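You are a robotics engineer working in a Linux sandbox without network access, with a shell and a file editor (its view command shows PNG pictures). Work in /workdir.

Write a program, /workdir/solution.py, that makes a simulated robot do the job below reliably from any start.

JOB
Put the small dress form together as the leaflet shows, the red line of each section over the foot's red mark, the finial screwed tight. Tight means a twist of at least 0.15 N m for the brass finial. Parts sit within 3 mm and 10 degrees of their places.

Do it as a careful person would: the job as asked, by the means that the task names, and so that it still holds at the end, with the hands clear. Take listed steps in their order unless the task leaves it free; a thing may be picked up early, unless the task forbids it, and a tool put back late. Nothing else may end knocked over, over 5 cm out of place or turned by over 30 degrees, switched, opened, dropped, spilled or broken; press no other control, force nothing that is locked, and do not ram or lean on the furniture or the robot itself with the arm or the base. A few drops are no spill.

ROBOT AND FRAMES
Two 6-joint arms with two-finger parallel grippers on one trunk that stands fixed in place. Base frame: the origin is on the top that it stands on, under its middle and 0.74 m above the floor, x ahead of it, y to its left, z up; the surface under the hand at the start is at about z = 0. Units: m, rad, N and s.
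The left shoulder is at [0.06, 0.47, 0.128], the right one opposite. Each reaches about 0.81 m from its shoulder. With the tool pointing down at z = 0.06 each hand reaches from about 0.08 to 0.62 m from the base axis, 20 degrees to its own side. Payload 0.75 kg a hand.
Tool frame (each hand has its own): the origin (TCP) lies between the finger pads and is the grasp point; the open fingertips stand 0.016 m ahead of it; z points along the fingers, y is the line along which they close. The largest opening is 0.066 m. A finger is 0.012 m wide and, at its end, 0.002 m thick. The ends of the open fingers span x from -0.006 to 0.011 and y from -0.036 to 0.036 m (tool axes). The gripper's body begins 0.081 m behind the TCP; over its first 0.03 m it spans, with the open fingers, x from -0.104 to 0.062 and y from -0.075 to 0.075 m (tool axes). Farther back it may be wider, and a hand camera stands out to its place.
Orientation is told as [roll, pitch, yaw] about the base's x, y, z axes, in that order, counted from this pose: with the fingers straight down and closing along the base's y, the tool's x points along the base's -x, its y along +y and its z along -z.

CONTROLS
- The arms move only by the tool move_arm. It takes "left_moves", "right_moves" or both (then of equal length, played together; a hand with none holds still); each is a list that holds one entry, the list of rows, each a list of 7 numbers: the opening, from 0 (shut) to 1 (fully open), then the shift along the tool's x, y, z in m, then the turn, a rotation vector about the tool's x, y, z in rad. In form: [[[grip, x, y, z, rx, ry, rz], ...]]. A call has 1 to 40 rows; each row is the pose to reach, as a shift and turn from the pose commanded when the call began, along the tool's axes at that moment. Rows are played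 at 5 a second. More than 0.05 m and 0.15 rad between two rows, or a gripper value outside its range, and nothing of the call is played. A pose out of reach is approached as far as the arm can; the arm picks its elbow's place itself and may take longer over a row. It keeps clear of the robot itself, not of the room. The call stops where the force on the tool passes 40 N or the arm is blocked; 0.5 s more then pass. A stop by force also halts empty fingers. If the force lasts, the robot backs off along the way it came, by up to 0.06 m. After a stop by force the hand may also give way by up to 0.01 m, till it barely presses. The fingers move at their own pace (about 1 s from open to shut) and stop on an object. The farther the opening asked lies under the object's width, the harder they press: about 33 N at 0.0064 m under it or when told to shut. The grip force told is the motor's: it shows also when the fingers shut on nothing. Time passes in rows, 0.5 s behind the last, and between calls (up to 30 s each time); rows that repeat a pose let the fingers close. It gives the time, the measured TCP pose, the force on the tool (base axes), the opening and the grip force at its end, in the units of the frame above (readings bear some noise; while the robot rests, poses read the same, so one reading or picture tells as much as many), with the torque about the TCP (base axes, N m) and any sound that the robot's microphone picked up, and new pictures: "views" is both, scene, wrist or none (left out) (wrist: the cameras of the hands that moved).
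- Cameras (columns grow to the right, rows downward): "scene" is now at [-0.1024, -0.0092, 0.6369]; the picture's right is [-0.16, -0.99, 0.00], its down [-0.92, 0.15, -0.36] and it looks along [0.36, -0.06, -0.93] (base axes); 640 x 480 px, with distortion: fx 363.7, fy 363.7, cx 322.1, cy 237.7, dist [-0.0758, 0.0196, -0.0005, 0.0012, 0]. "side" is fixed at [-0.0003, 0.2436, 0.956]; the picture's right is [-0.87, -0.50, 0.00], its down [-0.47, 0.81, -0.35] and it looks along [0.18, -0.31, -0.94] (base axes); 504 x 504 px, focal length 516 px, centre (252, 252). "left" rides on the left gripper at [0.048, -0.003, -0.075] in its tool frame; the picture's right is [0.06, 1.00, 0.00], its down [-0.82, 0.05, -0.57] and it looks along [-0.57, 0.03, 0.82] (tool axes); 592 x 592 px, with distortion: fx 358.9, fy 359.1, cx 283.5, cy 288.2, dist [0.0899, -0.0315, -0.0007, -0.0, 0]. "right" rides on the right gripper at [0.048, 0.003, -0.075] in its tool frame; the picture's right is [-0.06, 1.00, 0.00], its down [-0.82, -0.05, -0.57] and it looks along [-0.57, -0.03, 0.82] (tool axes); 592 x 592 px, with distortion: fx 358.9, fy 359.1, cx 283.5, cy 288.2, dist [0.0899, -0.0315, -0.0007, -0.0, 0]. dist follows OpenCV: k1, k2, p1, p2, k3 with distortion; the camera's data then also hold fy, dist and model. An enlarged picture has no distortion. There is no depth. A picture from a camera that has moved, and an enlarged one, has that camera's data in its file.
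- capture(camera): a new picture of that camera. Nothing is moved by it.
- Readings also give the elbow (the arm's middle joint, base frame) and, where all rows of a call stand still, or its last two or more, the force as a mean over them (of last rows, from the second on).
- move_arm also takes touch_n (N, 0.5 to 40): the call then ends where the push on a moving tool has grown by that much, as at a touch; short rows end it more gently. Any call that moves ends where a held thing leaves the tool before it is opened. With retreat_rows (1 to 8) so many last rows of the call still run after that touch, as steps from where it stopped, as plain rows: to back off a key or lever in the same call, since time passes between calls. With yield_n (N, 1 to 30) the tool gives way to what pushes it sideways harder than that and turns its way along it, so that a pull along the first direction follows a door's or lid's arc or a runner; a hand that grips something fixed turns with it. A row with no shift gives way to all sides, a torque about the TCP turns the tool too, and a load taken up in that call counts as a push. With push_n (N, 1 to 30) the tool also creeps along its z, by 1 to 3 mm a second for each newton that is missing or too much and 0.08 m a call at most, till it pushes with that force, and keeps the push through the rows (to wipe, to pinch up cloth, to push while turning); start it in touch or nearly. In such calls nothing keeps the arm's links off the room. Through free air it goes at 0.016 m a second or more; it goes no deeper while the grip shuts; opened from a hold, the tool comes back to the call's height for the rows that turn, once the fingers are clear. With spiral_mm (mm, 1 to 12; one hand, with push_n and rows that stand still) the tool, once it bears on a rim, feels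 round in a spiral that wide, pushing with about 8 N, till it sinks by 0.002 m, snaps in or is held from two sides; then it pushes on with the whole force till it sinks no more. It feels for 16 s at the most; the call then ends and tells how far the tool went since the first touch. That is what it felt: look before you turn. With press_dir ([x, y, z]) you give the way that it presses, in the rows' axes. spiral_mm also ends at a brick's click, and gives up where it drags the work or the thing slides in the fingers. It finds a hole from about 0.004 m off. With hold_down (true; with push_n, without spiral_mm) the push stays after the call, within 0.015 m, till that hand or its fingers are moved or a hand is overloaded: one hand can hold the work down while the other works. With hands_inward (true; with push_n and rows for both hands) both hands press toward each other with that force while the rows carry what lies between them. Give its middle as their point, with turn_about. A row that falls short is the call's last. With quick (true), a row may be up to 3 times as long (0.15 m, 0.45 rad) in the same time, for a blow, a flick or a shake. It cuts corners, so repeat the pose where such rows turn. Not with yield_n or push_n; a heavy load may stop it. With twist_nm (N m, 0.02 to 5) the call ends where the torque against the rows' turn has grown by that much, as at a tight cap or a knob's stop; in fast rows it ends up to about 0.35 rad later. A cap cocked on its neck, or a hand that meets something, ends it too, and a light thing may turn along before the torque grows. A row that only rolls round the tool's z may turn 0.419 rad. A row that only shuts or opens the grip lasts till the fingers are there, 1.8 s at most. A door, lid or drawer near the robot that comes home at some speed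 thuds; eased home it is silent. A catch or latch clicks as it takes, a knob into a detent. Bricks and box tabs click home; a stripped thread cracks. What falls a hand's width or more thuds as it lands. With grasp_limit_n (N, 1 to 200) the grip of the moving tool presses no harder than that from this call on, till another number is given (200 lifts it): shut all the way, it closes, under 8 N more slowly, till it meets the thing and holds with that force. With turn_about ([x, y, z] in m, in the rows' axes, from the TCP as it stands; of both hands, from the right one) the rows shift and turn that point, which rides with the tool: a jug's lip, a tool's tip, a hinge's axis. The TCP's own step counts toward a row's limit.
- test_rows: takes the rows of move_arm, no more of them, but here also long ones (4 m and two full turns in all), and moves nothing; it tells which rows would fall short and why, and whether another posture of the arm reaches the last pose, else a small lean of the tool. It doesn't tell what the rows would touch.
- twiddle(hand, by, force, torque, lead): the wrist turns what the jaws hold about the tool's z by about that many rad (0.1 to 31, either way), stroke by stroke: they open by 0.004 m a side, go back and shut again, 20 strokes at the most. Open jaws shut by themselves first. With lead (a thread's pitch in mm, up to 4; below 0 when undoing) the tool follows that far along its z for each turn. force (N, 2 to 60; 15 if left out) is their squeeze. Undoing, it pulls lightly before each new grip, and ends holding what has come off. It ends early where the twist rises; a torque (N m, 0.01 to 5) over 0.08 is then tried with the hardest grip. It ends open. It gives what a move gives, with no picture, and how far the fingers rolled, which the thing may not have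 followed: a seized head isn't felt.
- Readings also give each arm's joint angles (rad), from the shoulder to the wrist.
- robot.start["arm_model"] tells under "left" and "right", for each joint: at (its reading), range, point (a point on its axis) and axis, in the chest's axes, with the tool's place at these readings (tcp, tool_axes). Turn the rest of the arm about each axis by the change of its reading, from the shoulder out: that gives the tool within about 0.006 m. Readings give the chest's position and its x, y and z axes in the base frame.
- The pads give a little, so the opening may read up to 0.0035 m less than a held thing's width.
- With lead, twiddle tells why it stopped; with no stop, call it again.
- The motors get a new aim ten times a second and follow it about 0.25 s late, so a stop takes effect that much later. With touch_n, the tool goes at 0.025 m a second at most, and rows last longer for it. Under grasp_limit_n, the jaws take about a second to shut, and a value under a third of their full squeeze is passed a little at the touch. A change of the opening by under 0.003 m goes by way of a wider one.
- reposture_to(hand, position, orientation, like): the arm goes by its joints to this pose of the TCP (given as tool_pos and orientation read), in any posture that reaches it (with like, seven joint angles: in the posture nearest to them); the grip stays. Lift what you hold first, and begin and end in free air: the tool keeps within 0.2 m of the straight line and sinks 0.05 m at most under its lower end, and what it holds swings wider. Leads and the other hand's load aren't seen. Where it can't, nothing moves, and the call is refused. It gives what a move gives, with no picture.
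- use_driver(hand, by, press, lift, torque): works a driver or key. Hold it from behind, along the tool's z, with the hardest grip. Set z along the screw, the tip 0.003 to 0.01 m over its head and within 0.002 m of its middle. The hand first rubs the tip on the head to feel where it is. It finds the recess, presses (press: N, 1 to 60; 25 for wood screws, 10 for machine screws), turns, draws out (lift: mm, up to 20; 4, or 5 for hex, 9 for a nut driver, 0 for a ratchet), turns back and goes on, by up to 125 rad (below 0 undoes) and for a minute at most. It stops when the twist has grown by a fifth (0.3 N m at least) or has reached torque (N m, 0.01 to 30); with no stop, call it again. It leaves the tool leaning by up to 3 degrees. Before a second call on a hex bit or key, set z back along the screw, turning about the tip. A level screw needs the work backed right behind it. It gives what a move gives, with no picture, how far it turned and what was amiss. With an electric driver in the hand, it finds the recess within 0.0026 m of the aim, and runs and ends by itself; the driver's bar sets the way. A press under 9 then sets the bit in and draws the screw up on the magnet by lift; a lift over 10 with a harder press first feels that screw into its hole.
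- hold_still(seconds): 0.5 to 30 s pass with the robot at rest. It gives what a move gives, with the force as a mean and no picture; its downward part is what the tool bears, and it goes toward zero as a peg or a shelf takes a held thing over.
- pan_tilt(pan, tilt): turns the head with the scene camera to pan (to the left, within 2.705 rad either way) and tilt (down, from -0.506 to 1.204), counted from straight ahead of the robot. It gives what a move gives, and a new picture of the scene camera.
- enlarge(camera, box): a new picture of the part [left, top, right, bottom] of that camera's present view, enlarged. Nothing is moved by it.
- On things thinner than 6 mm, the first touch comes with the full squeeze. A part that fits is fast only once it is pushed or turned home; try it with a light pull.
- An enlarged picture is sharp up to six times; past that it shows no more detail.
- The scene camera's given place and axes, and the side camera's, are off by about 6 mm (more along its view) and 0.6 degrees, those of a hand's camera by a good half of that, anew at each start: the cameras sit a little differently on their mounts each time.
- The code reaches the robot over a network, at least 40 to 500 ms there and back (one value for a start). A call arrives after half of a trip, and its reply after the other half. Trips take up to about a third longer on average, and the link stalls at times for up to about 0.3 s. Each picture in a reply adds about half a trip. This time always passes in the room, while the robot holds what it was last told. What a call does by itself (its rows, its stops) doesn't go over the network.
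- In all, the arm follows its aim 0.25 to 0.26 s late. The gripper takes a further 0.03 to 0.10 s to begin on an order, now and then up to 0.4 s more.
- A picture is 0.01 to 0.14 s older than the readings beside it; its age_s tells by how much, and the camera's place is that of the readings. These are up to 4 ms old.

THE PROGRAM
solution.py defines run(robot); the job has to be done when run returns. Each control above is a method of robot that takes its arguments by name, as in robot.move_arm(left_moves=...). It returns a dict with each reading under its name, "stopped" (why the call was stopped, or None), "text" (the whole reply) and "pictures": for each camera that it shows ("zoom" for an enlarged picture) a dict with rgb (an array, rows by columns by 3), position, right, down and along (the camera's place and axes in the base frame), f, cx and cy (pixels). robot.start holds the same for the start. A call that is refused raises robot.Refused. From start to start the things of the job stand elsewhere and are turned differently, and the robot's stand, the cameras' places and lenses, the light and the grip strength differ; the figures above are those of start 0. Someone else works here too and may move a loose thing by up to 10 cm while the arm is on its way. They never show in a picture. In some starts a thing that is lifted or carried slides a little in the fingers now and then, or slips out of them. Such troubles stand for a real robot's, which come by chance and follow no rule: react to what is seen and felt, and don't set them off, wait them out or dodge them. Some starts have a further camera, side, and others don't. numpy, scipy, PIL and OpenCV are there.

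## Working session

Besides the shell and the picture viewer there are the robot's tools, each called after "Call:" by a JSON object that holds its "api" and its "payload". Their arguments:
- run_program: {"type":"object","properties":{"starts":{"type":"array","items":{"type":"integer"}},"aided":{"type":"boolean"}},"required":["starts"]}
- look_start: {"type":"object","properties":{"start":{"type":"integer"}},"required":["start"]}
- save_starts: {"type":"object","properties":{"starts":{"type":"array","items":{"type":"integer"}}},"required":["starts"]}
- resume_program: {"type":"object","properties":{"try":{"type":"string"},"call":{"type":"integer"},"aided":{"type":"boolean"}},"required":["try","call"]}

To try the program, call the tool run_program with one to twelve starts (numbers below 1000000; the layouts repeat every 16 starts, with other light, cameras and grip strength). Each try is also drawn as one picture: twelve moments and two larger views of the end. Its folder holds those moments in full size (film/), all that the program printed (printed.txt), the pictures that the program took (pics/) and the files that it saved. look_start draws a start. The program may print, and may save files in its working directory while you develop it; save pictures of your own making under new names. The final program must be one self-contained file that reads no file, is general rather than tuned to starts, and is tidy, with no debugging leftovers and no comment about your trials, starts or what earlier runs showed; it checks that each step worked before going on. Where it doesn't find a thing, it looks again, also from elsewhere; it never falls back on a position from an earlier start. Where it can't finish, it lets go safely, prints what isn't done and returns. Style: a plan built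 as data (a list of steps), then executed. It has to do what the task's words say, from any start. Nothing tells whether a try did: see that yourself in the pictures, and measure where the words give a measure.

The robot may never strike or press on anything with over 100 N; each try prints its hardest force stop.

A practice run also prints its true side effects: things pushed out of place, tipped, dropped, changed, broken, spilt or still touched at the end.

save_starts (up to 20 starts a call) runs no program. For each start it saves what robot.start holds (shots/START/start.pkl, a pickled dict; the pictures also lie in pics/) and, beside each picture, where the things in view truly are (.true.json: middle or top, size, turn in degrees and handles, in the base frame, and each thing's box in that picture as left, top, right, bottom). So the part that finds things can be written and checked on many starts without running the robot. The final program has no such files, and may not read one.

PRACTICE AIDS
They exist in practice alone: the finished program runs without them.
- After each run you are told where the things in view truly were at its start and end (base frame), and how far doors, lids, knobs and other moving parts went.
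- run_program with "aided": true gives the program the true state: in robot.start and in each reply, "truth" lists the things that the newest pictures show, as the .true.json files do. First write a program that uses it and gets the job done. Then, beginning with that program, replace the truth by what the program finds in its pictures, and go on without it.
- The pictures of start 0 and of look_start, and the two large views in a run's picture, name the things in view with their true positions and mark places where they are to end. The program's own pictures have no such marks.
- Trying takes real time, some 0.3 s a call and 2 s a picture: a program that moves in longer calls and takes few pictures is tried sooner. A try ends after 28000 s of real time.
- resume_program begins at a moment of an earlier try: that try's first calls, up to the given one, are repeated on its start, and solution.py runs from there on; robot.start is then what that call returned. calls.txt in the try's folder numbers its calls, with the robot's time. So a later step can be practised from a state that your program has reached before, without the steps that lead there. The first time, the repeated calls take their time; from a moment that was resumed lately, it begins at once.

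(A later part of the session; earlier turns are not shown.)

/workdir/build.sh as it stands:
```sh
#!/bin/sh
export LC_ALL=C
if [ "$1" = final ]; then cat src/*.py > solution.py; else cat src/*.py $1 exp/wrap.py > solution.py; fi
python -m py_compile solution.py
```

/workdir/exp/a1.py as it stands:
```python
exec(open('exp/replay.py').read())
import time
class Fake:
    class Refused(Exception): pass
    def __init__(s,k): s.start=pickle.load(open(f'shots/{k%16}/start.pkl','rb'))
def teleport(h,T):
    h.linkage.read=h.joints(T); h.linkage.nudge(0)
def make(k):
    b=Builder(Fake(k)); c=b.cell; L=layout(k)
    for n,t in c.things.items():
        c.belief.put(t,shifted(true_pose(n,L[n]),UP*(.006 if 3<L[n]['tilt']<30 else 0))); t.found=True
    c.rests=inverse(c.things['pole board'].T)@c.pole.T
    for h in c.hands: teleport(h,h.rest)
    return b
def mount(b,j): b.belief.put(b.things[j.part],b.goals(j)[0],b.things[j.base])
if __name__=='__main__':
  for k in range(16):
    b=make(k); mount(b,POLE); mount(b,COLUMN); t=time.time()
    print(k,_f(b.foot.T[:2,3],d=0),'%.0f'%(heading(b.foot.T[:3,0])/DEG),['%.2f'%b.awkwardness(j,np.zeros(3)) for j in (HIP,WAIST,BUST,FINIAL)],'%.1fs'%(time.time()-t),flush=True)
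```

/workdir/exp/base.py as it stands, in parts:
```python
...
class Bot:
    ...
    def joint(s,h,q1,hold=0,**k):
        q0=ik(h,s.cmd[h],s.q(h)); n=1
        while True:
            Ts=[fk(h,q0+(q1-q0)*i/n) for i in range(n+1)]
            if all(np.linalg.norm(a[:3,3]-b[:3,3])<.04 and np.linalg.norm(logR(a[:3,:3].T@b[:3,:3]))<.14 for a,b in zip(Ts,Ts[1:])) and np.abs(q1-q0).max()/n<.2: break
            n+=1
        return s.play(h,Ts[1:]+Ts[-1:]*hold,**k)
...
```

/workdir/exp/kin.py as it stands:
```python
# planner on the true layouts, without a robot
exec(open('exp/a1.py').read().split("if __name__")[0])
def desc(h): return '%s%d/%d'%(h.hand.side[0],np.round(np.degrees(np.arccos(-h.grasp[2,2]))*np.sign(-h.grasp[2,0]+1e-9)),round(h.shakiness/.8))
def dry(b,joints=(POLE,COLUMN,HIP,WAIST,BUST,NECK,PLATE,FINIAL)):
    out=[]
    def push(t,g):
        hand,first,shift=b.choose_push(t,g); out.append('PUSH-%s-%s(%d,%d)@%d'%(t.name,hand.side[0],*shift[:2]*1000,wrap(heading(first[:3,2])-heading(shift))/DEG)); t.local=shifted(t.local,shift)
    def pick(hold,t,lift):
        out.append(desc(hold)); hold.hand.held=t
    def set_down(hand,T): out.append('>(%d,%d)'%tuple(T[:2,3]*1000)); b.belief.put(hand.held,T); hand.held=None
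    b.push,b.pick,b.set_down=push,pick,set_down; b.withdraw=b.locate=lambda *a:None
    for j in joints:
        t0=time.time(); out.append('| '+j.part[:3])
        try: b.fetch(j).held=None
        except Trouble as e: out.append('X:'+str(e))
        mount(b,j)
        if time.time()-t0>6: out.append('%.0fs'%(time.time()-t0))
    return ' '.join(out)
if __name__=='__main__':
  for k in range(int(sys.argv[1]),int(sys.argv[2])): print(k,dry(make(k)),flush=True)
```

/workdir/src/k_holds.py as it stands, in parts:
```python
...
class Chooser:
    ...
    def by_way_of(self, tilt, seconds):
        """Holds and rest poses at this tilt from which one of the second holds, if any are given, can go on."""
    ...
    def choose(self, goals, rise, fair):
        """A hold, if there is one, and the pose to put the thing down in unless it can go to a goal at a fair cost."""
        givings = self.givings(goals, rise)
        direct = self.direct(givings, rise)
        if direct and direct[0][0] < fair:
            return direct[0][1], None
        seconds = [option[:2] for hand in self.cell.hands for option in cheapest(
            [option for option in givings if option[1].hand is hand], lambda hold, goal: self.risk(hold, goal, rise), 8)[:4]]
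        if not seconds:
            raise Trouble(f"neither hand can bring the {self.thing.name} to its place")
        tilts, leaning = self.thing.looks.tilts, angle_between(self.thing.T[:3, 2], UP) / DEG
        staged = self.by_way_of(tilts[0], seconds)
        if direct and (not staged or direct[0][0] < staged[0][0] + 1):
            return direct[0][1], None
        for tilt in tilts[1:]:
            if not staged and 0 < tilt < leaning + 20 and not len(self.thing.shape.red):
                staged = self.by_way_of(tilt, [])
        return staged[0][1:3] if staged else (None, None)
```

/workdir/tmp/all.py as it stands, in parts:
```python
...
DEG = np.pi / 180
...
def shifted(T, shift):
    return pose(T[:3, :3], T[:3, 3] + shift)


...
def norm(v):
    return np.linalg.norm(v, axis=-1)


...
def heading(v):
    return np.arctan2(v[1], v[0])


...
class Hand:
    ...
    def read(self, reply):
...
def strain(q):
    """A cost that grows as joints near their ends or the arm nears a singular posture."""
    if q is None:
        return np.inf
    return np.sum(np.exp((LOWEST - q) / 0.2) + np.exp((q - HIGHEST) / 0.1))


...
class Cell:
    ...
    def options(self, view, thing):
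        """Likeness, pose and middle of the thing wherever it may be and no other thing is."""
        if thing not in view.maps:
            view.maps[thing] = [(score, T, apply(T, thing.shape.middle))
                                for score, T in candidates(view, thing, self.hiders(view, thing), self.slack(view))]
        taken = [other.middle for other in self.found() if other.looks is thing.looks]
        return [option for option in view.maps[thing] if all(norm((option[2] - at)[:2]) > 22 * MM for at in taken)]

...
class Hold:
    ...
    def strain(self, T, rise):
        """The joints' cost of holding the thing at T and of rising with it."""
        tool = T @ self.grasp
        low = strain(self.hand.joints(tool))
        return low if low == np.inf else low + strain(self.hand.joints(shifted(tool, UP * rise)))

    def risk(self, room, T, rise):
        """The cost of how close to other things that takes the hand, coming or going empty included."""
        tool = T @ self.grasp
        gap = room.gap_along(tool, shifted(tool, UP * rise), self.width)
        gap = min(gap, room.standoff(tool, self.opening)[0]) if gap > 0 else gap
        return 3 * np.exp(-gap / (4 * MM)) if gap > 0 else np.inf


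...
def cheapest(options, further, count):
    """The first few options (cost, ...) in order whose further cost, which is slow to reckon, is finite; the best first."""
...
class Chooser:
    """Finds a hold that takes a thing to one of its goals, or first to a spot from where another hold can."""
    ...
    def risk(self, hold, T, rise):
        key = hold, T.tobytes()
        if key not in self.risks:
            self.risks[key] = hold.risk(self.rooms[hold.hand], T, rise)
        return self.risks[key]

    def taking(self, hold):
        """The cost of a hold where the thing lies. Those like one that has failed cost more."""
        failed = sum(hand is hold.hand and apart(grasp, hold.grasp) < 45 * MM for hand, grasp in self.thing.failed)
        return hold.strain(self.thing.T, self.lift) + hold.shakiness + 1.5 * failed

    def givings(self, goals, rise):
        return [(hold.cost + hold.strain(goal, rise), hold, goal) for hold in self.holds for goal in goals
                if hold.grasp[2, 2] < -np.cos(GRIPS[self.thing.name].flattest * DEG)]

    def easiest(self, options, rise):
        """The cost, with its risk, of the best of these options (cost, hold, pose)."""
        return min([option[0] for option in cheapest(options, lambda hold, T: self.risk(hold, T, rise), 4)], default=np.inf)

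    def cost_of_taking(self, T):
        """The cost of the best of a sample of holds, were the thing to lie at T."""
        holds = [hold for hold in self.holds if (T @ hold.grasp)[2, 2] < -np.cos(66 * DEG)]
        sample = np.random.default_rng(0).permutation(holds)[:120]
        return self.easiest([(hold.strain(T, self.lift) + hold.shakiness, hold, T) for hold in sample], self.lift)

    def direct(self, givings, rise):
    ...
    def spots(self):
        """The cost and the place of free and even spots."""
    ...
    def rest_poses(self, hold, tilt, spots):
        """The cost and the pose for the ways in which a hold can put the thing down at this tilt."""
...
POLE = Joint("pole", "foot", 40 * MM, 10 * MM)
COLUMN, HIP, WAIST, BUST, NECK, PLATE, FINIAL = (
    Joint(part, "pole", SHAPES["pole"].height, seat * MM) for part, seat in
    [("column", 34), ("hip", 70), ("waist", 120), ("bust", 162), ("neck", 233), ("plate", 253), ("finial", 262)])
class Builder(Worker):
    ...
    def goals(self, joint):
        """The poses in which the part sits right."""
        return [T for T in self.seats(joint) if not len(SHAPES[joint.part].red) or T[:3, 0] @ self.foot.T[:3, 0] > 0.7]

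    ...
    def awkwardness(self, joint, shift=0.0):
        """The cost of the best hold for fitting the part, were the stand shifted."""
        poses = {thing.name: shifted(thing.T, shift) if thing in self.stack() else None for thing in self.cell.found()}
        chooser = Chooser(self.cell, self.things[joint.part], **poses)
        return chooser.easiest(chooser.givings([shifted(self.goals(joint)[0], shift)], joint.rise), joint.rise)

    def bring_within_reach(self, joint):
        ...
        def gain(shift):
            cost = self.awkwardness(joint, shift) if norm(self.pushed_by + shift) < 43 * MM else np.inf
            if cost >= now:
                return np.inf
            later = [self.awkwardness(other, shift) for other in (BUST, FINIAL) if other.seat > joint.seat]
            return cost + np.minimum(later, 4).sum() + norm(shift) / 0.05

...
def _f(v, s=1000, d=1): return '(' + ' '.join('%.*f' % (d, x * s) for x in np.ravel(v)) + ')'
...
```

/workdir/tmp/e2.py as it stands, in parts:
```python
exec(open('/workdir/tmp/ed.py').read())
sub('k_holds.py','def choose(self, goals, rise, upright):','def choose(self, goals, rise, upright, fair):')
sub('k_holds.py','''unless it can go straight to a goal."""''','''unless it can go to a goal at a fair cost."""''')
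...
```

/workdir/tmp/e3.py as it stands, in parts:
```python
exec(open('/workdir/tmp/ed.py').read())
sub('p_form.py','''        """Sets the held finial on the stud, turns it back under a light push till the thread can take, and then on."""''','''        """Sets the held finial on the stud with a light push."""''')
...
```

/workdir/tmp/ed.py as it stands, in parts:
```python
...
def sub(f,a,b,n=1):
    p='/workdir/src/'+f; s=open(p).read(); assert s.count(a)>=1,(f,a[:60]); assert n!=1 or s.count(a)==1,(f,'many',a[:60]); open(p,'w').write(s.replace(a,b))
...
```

```bash
cd /workdir && sed -n 1,35p old/src_ctx5/z_plan.py; grep -n "def bring_within_reach" -B12 -A25 old/src_ctx5/p_form.py; grep -h "push\b\|  push\|BRING_WITHIN" runs/016*/notes.txt | head -40; ls runs | tail -30
```

```text
# ---------------------------------------------------------------- the plan

@dataclass
class Step:
    title: str
    skill: Callable
    arguments: tuple = ()


def on_pole(part, seat):
    return Joint(part, "pole", SHAPES["pole"].height, seat * MM)


PLAN = [
    Step("clear the view", Builder.clear_view),
    Step("look over the table", Builder.survey),
    Step("learn the left arm's errors", Builder.calibrate, ("left",)),
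    Step("learn the right arm's errors", Builder.calibrate, ("right",)),
    Step("stand the pole in the foot", Builder.fit, (Joint("pole", "foot", 40 * MM, 10 * MM),)),
    Step("slide on the column", Builder.fit, (on_pole("column", 34),)),
    Step("slide on the hip section", Builder.fit, (on_pole("hip", 70),)),
    Step("slide on the waist section", Builder.fit, (on_pole("waist", 120),)),
    Step("slide on the bust section", Builder.fit, (on_pole("bust", 162),)),
    Step("slide on the neck piece", Builder.fit, (on_pole("neck", 233),)),
    Step("slide on the neck plate", Builder.fit, (on_pole("plate", 253),)),
    Step("bring the top of the pole within reach", Builder.bring_within_reach, (on_pole("finial", 262),)),
    Step("screw the finial on", Builder.screw_on, (on_pole("finial", 262),)),
]
ATTEMPTS = 7


def carry_out(builder, step):
    for _ in range(ATTEMPTS):
187-    def fit(self, joint):
188-        self.locate(joint)
189-        if not self.seated(joint):
190-            hand = self.fetch(joint)
191-            self.slide_on(hand, joint)
192-            self.check_seat(hand, joint)
193-
194-    def stretch(self, joint, shift):
195-        """The joints' cost for the better hand of holding the part from straight above, were the stand shifted."""
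196-        top = apply(self.pole.T, UP * (joint.seat + joint.rise + 22 * MM)) + shift
197-        return min(strain(hand.joints(pose(pointing(heading(top - hand.base[:3, 3]), 0), top))) for hand in self.hands)
198-
199:    def bring_within_reach(self, joint):
200-        """Pushes the foot a little toward an arm, where neither can come at the top of the pole from straight above."""
201-        self.check_table()
202-        if self.stretch(joint, 0) > 1.0:
203-            self.push(self.foot, lambda shift: self.stretch(joint, shift) + norm(shift) / 0.05 + 4 * (norm(shift) > 42 * MM))
204-            if self.stretch(joint, 0) > 1.5:
205-                raise Trouble("the top of the pole is still out of reach")
206-
207-    def start_thread(self, hand, joint):
208-        """Sets the held finial on the stud with a light push."""
209-        thing = hand.held
210-        if angle_between(thing.T[:3, 2], -hand.T[:3, 2]) > 6 * DEG:
211-            raise Trouble(f"the {thing.name} sits askew in the fingers")
212-        for _ in range(3):
213-            tool_at = self.bring_over(hand, joint)
214-            hand.glide(tool_at(joint.run - 6 * MM), 0.15, free=False)
215-            self.loosen_stand(1)
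216-            self.line_up(hand, joint, from_head=False)
217-            height = self.height_on(joint, 2.5 * MM)
218-            if height is not None and height < joint.run - 2.2 * MM:
219-                break
220-            hand.glide(shifted(hand.T, UP * 14 * MM))
221-        else:
222-            raise Trouble(f"the {thing.name} doesn't go on")
223-        self.pin_on(joint, down=False)
224-        self.belief.attach(thing, self.pole)
309 BRING_WITHIN_REACH finial 1162s
311   push left (196.9 37.1 15.9) (-0.5 -0.5 -0.7) (-15.3 -12.9 0.0)
149   push left (124.6 347.6 20.3) (-0.6 0.3 -0.7) (-75.2 -27.4 0.0)
257 BRING_WITHIN_REACH finial 1103s
299 BRING_WITHIN_REACH finial 1279s
301   push right (282.7 -27.0 16.0) (-0.5 0.5 -0.7) (-22.5 26.8 0.0)
272 BRING_WITHIN_REACH finial 1132s
274   push right (202.9 -44.5 15.7) (-0.5 0.5 -0.7) (-19.3 23.0 0.0)
102   push left (19.2 345.2 20.3) (0.6 0.3 -0.7) (75.2 -27.4 0.0)
289 BRING_WITHIN_REACH finial 1285s
255 BRING_WITHIN_REACH finial 1039s
257   push right (237.4 -61.8 15.8) (-0.4 0.6 -0.7) (-20.0 34.6 0.0)
270   push right (193.5 -59.5 20.6) (-0.7 0.0 -0.7) (-15.0 0.0 0.0)
296   push right (178.1 -56.9 20.6) (-0.7 0.1 -0.7) (-14.8 2.6 0.0)
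311   push right (160.5 -59.9 21.0) (-0.7 0.2 -0.7) (-14.1 5.1 0.0)
324   push right (136.3 -68.5 21.0) (-0.5 0.5 -0.7) (-9.6 11.5 0.0)
342 BRING_WITHIN_REACH finial 1407s
344   push left (297.9 22.1 15.8) (-0.4 -0.6 -0.7) (-15.0 -26.0 0.0)
339 BRING_WITHIN_REACH finial 1447s
341   push left (287.6 19.8 15.8) (-0.5 -0.5 -0.7) (-19.3 -23.0 0.0)
236   push left (14.7 346.0 15.8) (0.6 0.4 -0.7) (93.6 -16.5 0.0)
249   push left (88.9 341.8 15.8) (0.3 0.6 -0.7) (75.2 27.4 0.0)
262   push left (158.3 372.4 15.9) (-0.2 0.7 -0.7) (32.5 56.3 0.0)
008_start11
009_start11
010_start11
010_start18
010_start20
010_start23
011_start11
011_start16
011_start17
011_start18
011_start20
011_start22
011_start23
011_start26
012_start16
013_start16
014_start1
015_start16
016_start32
016_start33
016_start34
016_start35
016_start38
016_start40
016_start41
016_start42
016_start44
016_start45
017_start33
017_start34
```

```bash
cd /workdir && export LC_ALL=C OMP_NUM_THREADS=1 && python - <<'E'
exec(open('/workdir/tmp/ed.py').read())
sub('p_form','''        """The cost of the best hold for fitting the part, were the stand shifted."""''','''        """The cost of the best hold that has room to fit the part, were the stand shifted."""''')
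sub('p_form','''        return chooser.easiest(chooser.givings([shifted(self.goals(joint)[0], shift)], joint.rise), joint.rise)
''','''        options = sorted(chooser.givings([shifted(self.goals(joint)[0], shift)], joint.rise), key=lambda option: option[0])
        return next((cost for cost, hold, goal in options if cost == np.inf or chooser.risk(hold, goal, joint.rise) < 3), np.inf)
''')
sub('p_form','''for other in (BUST, FINIAL) if other.seat > joint.seat]
            return cost + np.minimum(later, 4).sum() + norm(shift) / 0.05''','''for other in (WAIST, BUST, FINIAL) if other.seat > joint.seat]
            return cost + np.minimum(later, 4).sum() + norm(shift) / 0.07''')
sub('k_holds','''    def easiest(self, options, rise):
        """The cost, with its risk, of the best of these options (cost, hold, pose)."""
        return min([option[0] for option in cheapest(options, lambda hold, T: self.risk(hold, T, rise), 4)], default=np.inf)

''','')
sub('k_holds','''        return self.easiest([(hold.strain(T, self.lift) + hold.shakiness, hold, T) for hold in sample], self.lift)
''','''        options = cheapest([(hold.strain(T, self.lift) + hold.shakiness, hold) for hold in sample],
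                           lambda hold: self.risk(hold, T, self.lift), 4)
        return options[0][0] if options else np.inf
''')
E
cat tmp/ed.py; ./build.sh; (python exp/kin.py 0 8 > tmp/k1.txt 2>&1 & python exp/kin.py 8 16 > tmp/k2.txt 2>&1; wait); cat tmp/k1.txt tmp/k2.txt
```

```text
import re
def sub(f,a,b,n=1):
    p='/workdir/src/'+f; s=open(p).read(); assert s.count(a)>=1,(f,a[:60]); assert n!=1 or s.count(a)==1,(f,'many',a[:60]); open(p,'w').write(s.replace(a,b))
def cut(f,a,b,new):
    """replace from the start of a up to (not including) b; b=None: to the end"""
    p='/workdir/src/'+f; s=open(p).read(); i=s.index(a); j=len(s) if b is None else s.index(b,i); open(p,'w').write(s[:i]+new+s[j:])
Still running in the background as job /tmp/bash_jobs.1000/8e1dd125b219 (pid 5712).Traceback (most recent call last):
  File "<stdin>", line 2, in <module>
  File "<string>", line 3, in sub
FileNotFoundError: [Errno 2] No such file or directory: '/workdir/src/p_form'
```

```bash
kill -- -$(cat /tmp/bash_jobs.1000/8e1dd125b219/pid) 2>/dev/null; sleep 1; pgrep -af "exp/kin.py"; cd /workdir && export LC_ALL=C OMP_NUM_THREADS=1 && python - <<'E' && ./build.sh && grep -n "easiest" src/*.py; sed -n '/def awkwardness/,/def fetch/p' src/p_form.py
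exec(open('/workdir/tmp/ed.py').read())
sub('p_form.py','''        """The cost of the best hold for fitting the part, were the stand shifted."""''','''        """The cost of the best hold that has room to fit the part, were the stand shifted."""''')
sub('p_form.py','''        return chooser.easiest(chooser.givings([shifted(self.goals(joint)[0], shift)], joint.rise), joint.rise)
''','''        options = sorted(chooser.givings([shifted(self.goals(joint)[0], shift)], joint.rise), key=lambda option: option[0])
        return next((cost for cost, hold, goal in options if cost == np.inf or chooser.risk(hold, goal, joint.rise) < 3), np.inf)
''')
sub('p_form.py','''for other in (BUST, FINIAL) if other.seat > joint.seat]
            return cost + np.minimum(later, 4).sum() + norm(shift) / 0.05''','''for other in (WAIST, BUST, FINIAL) if other.seat > joint.seat]
            return cost + np.minimum(later, 4).sum() + norm(shift) / 0.07''')
sub('k_holds.py','''    def easiest(self, options, rise):
        """The cost, with its risk, of the best of these options (cost, hold, pose)."""
        return min([option[0] for option in cheapest(options, lambda hold, T: self.risk(hold, T, rise), 4)], default=np.inf)

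''','')
sub('k_holds.py','''        return self.easiest([(hold.strain(T, self.lift) + hold.shakiness, hold, T) for hold in sample], self.lift)
''','''        options = cheapest([(hold.strain(T, self.lift) + hold.shakiness, hold) for hold in sample],
                           lambda hold: self.risk(hold, T, self.lift), 4)
        return options[0][0] if options else np.inf
''')
E
```

```text
    def awkwardness(self, joint, shift=0.0):
        """The cost of the best hold that has room to fit the part, were the stand shifted."""
        poses = {thing.name: shifted(thing.T, shift) if thing in self.stack() else None for thing in self.cell.found()}
        chooser = Chooser(self.cell, self.things[joint.part], **poses)
        options = sorted(chooser.givings([shifted(self.goals(joint)[0], shift)], joint.rise), key=lambda option: option[0])
        return next((cost for cost, hold, goal in options if cost == np.inf or chooser.risk(hold, goal, joint.rise) < 3), np.inf)

    def bring_within_reach(self, joint):
        """Pushes the foot a little where the part is hard to fit otherwise, minding the parts that come later."""
        def gain(shift):
            cost = self.awkwardness(joint, shift) if norm(self.pushed_by + shift) < 43 * MM else np.inf
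            if cost >= now:
                return np.inf
            later = [self.awkwardness(other, shift) for other in (WAIST, BUST, FINIAL) if other.seat > joint.seat]
            return cost + np.minimum(later, 4).sum() + norm(shift) / 0.07

        now, before = self.awkwardness(joint), self.foot.middle
        if now == np.inf or now > AWKWARD and self.pushed_for is not joint and norm(self.pushed_by) < 20 * MM:
            self.pushed_for = joint
            try:
                self.push(self.foot, gain)
            finally:
                self.pushed_by += self.foot.middle - before

    def fetch(self, joint):
```

```bash
cd /workdir && export LC_ALL=C OMP_NUM_THREADS=1 && (timeout 400 python exp/kin.py 0 2 > tmp/k1.txt 2>&1 & (timeout 200 python exp/kin.py 6 7; timeout 200 python exp/kin.py 4 5) > tmp/k2.txt 2>&1; wait); cat tmp/k1.txt tmp/k2.txt
```

```text
0 | pol r62/0 | col r56/0 | hip PUSH-foot-l(-3,-14)@45 PUSH-hip-l(3,-14)@0 PUSH-hip-l(-7,-12)@-20 PUSH-hip-l(7,12)@-45 PUSH-hip-l(-7,-12)@-20 PUSH-hip-l(7,12)@-45 X:no good hold on the hip was reached 93s | wai r45/0 | bus l30/0 | nec l30/0 | pla l30/0 | fin r-30/0 >(80,-179) r0/0 12s
1 | pol r68/0 | col r56/0 6s | hip l56/0 | wai l45/0 | bus PUSH-bust-l(-51,-29)@-44 l-15/0 >(142,196) l45/0 38s | nec r30/0 | pla l45/0 | fin r0/0
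6 | pol r68/0 | col r56/0 | hip PUSH-foot-r(21,36)@0 l-15/0 >(220,279) l56/0 47s | wai l-30/0 >(239,280) l56/0 | bus l45/0 | nec l30/0 | pla l15/0 | fin r0/0 >(320,0) l0/0 9s
4 | pol r68/0 | col r56/0 | hip l-15/0 >(140,199) r56/0 | wai l-45/0 >(99,219) l45/0 | bus l45/0 | nec r30/0 | pla l30/0 | fin PUSH-foot-l(-16,-16)@0 r-30/0 >(160,-199) r0/0 24s
```

```bash
cd /workdir && cat tools_n.sh; for s in 32 33 34 35 38 40 41 42 44 45; do echo "== $s: $(tail -3 runs/016_start$s/printed.txt | tr '\n' ' ' | cut -c1-200)"; grep -h "TROUBLE" runs/016_start$s/notes.txt | cut -c1-120 | head -12; done; grep -h " choose" runs/016_start32/notes.txt
```

```text
#!/bin/sh
# notes of run $1 between calls $2 and $3, leaving out sightings of things other than those matching $4
awk -v a=$2 -v b=$3 '$1>=a && $1<=b' runs/$1/notes.txt | awk -v k="${4:-zzz}" '!/ see / || $4 ~ k' | cut -c1-135
== 32: Trying to slide on the hip section: the hip can't be fitted as it is held. The dress form is put together. calls 458 real 1659s cpu 152s troubles 1 
124 TROUBLE the hip can't be fitted as it is held
== 33: Trying to screw the finial on: the right hand has no free way. The dress form is put together. calls 379 real 1523s cpu 161s troubles 1 
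262 TROUBLE the right hand has no free way
== 34: Trying to screw the finial on: the left hand has no free way. Not done: screw the finial on. calls 448 real 1880s cpu 210s troubles 29 
235 TROUBLE the neck doesn't go on
415 TROUBLE the left hand was stopped in row 5 (left hand): the held thing left the tool; the commanded pose is now the 
417 TROUBLE the left hand has no free way
417 TROUBLE the left hand has no free way
417 TROUBLE the left hand has no free way
431 TROUBLE the finial isn't on the stud
433 TROUBLE the left hand has no free way
433 TROUBLE the left hand has no free way
433 TROUBLE the left hand has no free way
436 TROUBLE the left hand has no free way
436 TROUBLE the left hand has no free way
436 TROUBLE the left hand has no free way
== 35: Trying to slide on the bust section: the right hand has no free way. The dress form is put together. calls 430 real 1690s cpu 151s troubles 2 
167 TROUBLE the right hand has no free way
170 TROUBLE the right hand has no free way
== 38: Trying to slide on the hip section: neither hand can bring the hip to its place. Not done: slide on the hip section; slide on the waist section; slide on the bust section; slide on the neck piece; sli
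 98 TROUBLE neither hand can bring the hip to its place
100 TROUBLE neither hand can bring the hip to its place
102 TROUBLE neither hand can bring the hip to its place
104 TROUBLE neither hand can bring the hip to its place
106 TROUBLE neither hand can bring the hip to its place
108 TROUBLE neither hand can bring the hip to its place
110 TROUBLE neither hand can bring the hip to its place
== 40: Trying to screw the finial on: the finial isn't where it was. The dress form is put together. calls 429 real 1741s cpu 203s troubles 3 
163 TROUBLE the left hand has no free way
166 TROUBLE the left hand has no free way
296 TROUBLE the finial isn't where it was
== 41: Trying to screw the finial on: no good hold on the finial was reached. The dress form is put together. calls 486 real 1877s cpu 237s troubles 2 
293 TROUBLE there is no room to take the finial
386 TROUBLE no good hold on the finial was reached
== 42: Trying to screw the finial on: the finial isn't found. Not done: screw the finial on. calls 612 real 2245s cpu 292s troubles 12 
114 TROUBLE the right hand has no free way
212 TROUBLE the right hand has no free way
215 TROUBLE the right hand has no free way
291 TROUBLE the right hand has no free way
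304 TROUBLE the left hand was stopped in row 17 (left hand): the held thing left the tool; the commanded pose is now the
369 TROUBLE the finial has slipped out
412 TROUBLE the finial isn't found
452 TROUBLE the finial isn't found
492 TROUBLE the finial isn't found
532 TROUBLE the finial isn't found
572 TROUBLE the finial isn't found
612 TROUBLE the finial isn't found
== 44: Trying to slide on the neck plate: the right hand has no free way. The dress form is put together. calls 476 real 1864s cpu 242s troubles 8 
218 TROUBLE the right hand has no free way
221 TROUBLE the right hand has no free way
224 TROUBLE the right hand has no free way
301 TROUBLE the right hand has no free way
304 TROUBLE the right hand has no free way
307 TROUBLE the right hand has no free way
310 TROUBLE the right hand has no free way
313 TROUBLE the right hand has no free way
== 45: Trying to slide on the neck plate: the plate can't be pushed to a better place. Not done: slide on the neck plate; bring the top of the pole within reach; screw the finial on. calls 287 real 2201s cpu
275 TROUBLE the plate can't be pushed to a better place
277 TROUBLE the plate can't be pushed to a better place
279 TROUBLE the plate can't be pushed to a better place
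281 TROUBLE the plate can't be pushed to a better place
283 TROUBLE the plate can't be pushed to a better place
285 TROUBLE the plate can't be pushed to a better place
287 TROUBLE the plate can't be pushed to a better place
 41  choose pole right angle 62 (0.0 2.6 131.4) direct
 69  choose column right angle 56 (2.9 -1.7 21.2) direct
 95  choose hip left angle 0 (0.0 1.2 25.0) (80 219 8)
114  choose hip left angle 62 (-1.8 1.2 23.9) direct
140  choose hip left angle -15 (0.5 1.2 24.9) (139 261 8)
159  choose hip right angle 56 (1.7 1.2 24.1) direct
190  choose waist right angle 45 (1.4 -0.8 23.4) direct
216  choose bust left angle 15 (0.5 -4.2 27.9) (202 196 8)
234  choose bust left angle 45 (-1.4 -4.2 27.4) direct
260  choose neck left angle 45 (2.8 -0.0 19.4) direct
285  choose plate left angle 15 (1.3 0.0 19.5) direct
326  choose finial right angle -30 (-1.9 0.5 20.0) (160 -180 8)
348  choose finial right angle 0 (0.0 0.0 20.5) direct
```

View /workdir/start0/pics/000_side.png

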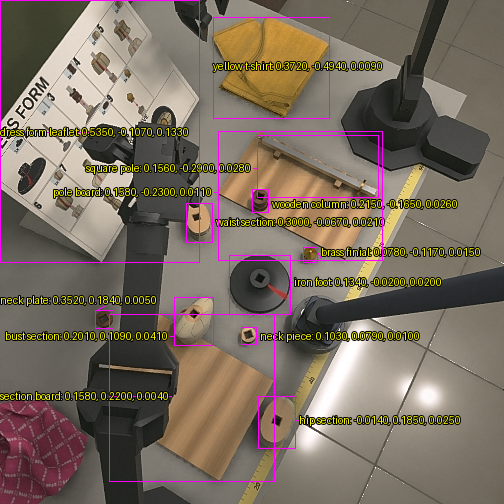

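```bash
cd /workdir && export LC_ALL=C OMP_NUM_THREADS=1 && cat > exp/k6.py <<'E'
exec(open('exp/kin.py').read().split("if __name__=='__main__'")[0])
b=make(0); mount(b,POLE); mount(b,COLUMN); b.foot.local=shifted(b.foot.local,[-.0039,-.0145,0])
j=HIP; ch=Chooser(b.cell,b.things['hip']); g=ch.givings(b.goals(j),j.rise)
seconds=[o[:2] for hand in b.hands for o in cheapest([o for o in g if o[1].hand is hand],lambda h,T:ch.risk(h,T,j.rise),8)[:4]]
print([(round(c,2),desc(h)) for c,h in seconds])
sp=ch.spots(); print([(round(c,2),_f(s,d=0)) for c,s in sp])
usable=[h for h in ch.holds if ch.rest_poses(h,0,sp[:1])]
firsts=[o for hand in b.hands for o in cheapest([(ch.taking(h)+abs(h.grasp[2,2]+1)/2,h) for h in usable if h.hand is hand],lambda h:ch.risk(h,ch.thing.T,ch.lift),12)[:3]]
print([(round(c,2),desc(h)) for c,h in firsts])
n=0
for c,h in firsts:
  for cost,T in ch.rest_poses(h,0,sp):
    if cost<np.inf:
      for m,s in seconds:
        st=s.strain(T,.04)
        if st<np.inf and n<40: n+=1; print(desc(h),desc(s),_f(T[:2,3],d=0),'%.0f'%(heading(T[:3,0])/DEG),'%.2f %.2f'%(cost,st),ch.risk(s,T,.04),ch.risk(h,T,.04))
E
python exp/k6.py
```

```text
[(np.float64(0.99), 'r56/0'), (np.float64(1.01), 'r62/0'), (np.float64(1.35), 'r62/1'), (np.float64(1.36), 'r56/1')]
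[(np.float64(0.31), '(80 220 8)'), (np.float64(0.5), '(120 260 8)'), (np.float64(0.56), '(180 260 8)'), (np.float64(0.77), '(120 180 8)'), (np.float64(0.84), '(360 320 0)'), (np.float64(0.89), '(320 60 0)'), (np.float64(0.95), '(220 220 8)'), (np.float64(1.09), '(160 -200 8)'), (np.float64(1.28), '(360 -180 0)'), (np.float64(1.29), '(80 -200 8)'), (np.float64(1.3), '(360 -240 0)'), (np.float64(1.31), '(360 20 0)'), (np.float64(1.34), '(360 -300 0)'), (np.float64(1.37), '(220 -200 8)')]
[(np.float64(0.1), 'l0/0'), (np.float64(0.33), 'l15/0'), (np.float64(0.39), 'l-15/0')]
l0/0 r56/0 (79 221) -120 0.71 0.48 inf 0.00022455548966310177
l0/0 r62/0 (79 221) -120 0.71 0.48 inf 0.00022455548966310177
l0/0 r62/1 (79 221) -120 0.71 0.45 inf 0.00022455548966310177
l0/0 r56/1 (79 221) -120 0.71 0.45 inf 0.00022455548966310177
l0/0 r56/0 (79 219) -60 0.65 0.46 inf 0.00022455548966310177
l0/0 r62/0 (79 219) -60 0.65 0.44 inf 0.00022455548966310177
l0/0 r62/1 (79 219) -60 0.65 0.41 inf 0.00022455548966310177
l0/0 r56/1 (79 219) -60 0.65 0.43 inf 0.00022455548966310177
l0/0 r56/0 (119 261) -120 0.69 1.53 1.7413972916179659 0.0003315253873158461
l0/0 r62/0 (119 261) -120 0.69 1.19 inf 0.0003315253873158461
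l0/0 r62/1 (119 261) -120 0.69 1.06 inf 0.0003315253873158461
l0/0 r56/1 (119 261) -120 0.69 1.32 1.6491749852367834 0.0003315253873158461
l0/0 r56/0 (119 260) -90 2.23 1.62 inf 0.0003319641164121326
l0/0 r56/1 (119 260) -90 2.23 1.56 inf 0.0003319641164121326
l0/0 r62/1 (119 259) -60 2.52 2.55 inf 0.00033246420297006787
l0/0 r56/0 (179 261) -120 0.66 1.67 inf 0.00022455548966310177
l0/0 r62/0 (179 261) -120 0.66 1.37 inf 0.00022455548966310177
l0/0 r62/1 (179 261) -120 0.66 1.23 inf 0.00022455548966310177
l0/0 r56/1 (179 261) -120 0.66 1.45 inf 0.00022455548966310177
l0/0 r56/0 (179 260) -90 1.12 1.50 inf 0.00022455548966310177
l0/0 r62/0 (179 260) -90 1.12 2.08 inf 0.00022455548966310177
l0/0 r62/1 (179 260) -90 1.12 2.00 inf 0.00022455548966310177
l0/0 r56/1 (179 260) -90 1.12 1.39 inf 0.00022455548966310177
l0/0 r56/0 (119 181) -150 0.85 0.64 inf 0.0004615065533294753
l0/0 r62/0 (119 181) -150 0.85 0.61 inf 0.0004615065533294753
l0/0 r62/1 (119 181) -150 0.85 0.56 inf 0.0004615065533294753
l0/0 r56/1 (119 181) -150 0.85 0.59 inf 0.0004615065533294753
l0/0 r56/0 (119 181) -120 1.01 0.52 inf 0.0004309603902708135
l0/0 r62/0 (119 181) -120 1.01 0.48 inf 0.0004309603902708135
l0/0 r62/1 (119 181) -120 1.01 0.47 inf 0.0004309603902708135
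l0/0 r56/1 (119 181) -120 1.01 0.50 inf 0.0004309603902708135
l0/0 r56/0 (119 179) -60 1.76 0.26 inf 0.0002297919171395218
l0/0 r62/0 (119 179) -60 1.76 0.25 inf 0.0002297919171395218
l0/0 r62/1 (119 179) -60 1.76 0.24 inf 0.0002297919171395218
l0/0 r56/1 (119 179) -60 1.76 0.24 inf 0.0002297919171395218
l0/0 r56/0 (320 61) -180 0.93 0.17 inf 0.00338432599292023
l0/0 r62/0 (320 61) -180 0.93 0.18 inf 0.00338432599292023
l0/0 r62/1 (320 61) -180 0.93 0.17 inf 0.00338432599292023
l0/0 r56/1 (320 61) -180 0.93 0.15 inf 0.00338432599292023
l0/0 r56/0 (319 61) -150 0.93 0.23 inf 0.0033855655487891713
```

```bash
cd /workdir && export LC_ALL=C OMP_NUM_THREADS=1 && python - <<'E' && ./build.sh && timeout 500 python exp/kin.py 0 1
exec(open('/workdir/tmp/ed.py').read())
sub('k_holds.py','''        for tilt in tilts[1:]:
''','''        steep = [(0, hold) for hold in self.holds if hold.hand is min(seconds, key=lambda option: option[0])[1].hand
                 and hold.grasp[2, 2] < -0.99 and not hold.shakiness]
        if steep and not staged:
            staged = self.by_way_of(tilts[0], steep[::len(steep) // 6 + 1])
        for tilt in tilts[1:]:
''')
E
```

```text
0 | pol r62/0 | col r56/0 | hip PUSH-foot-l(-3,-14)@45 l0/0 >(360,20) r0/0 >(359,-180) r56/0 53s | wai r45/0 | bus l30/0 | nec l30/0 | pla l30/0 | fin r-30/0 >(80,-179) r0/0 10s
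```

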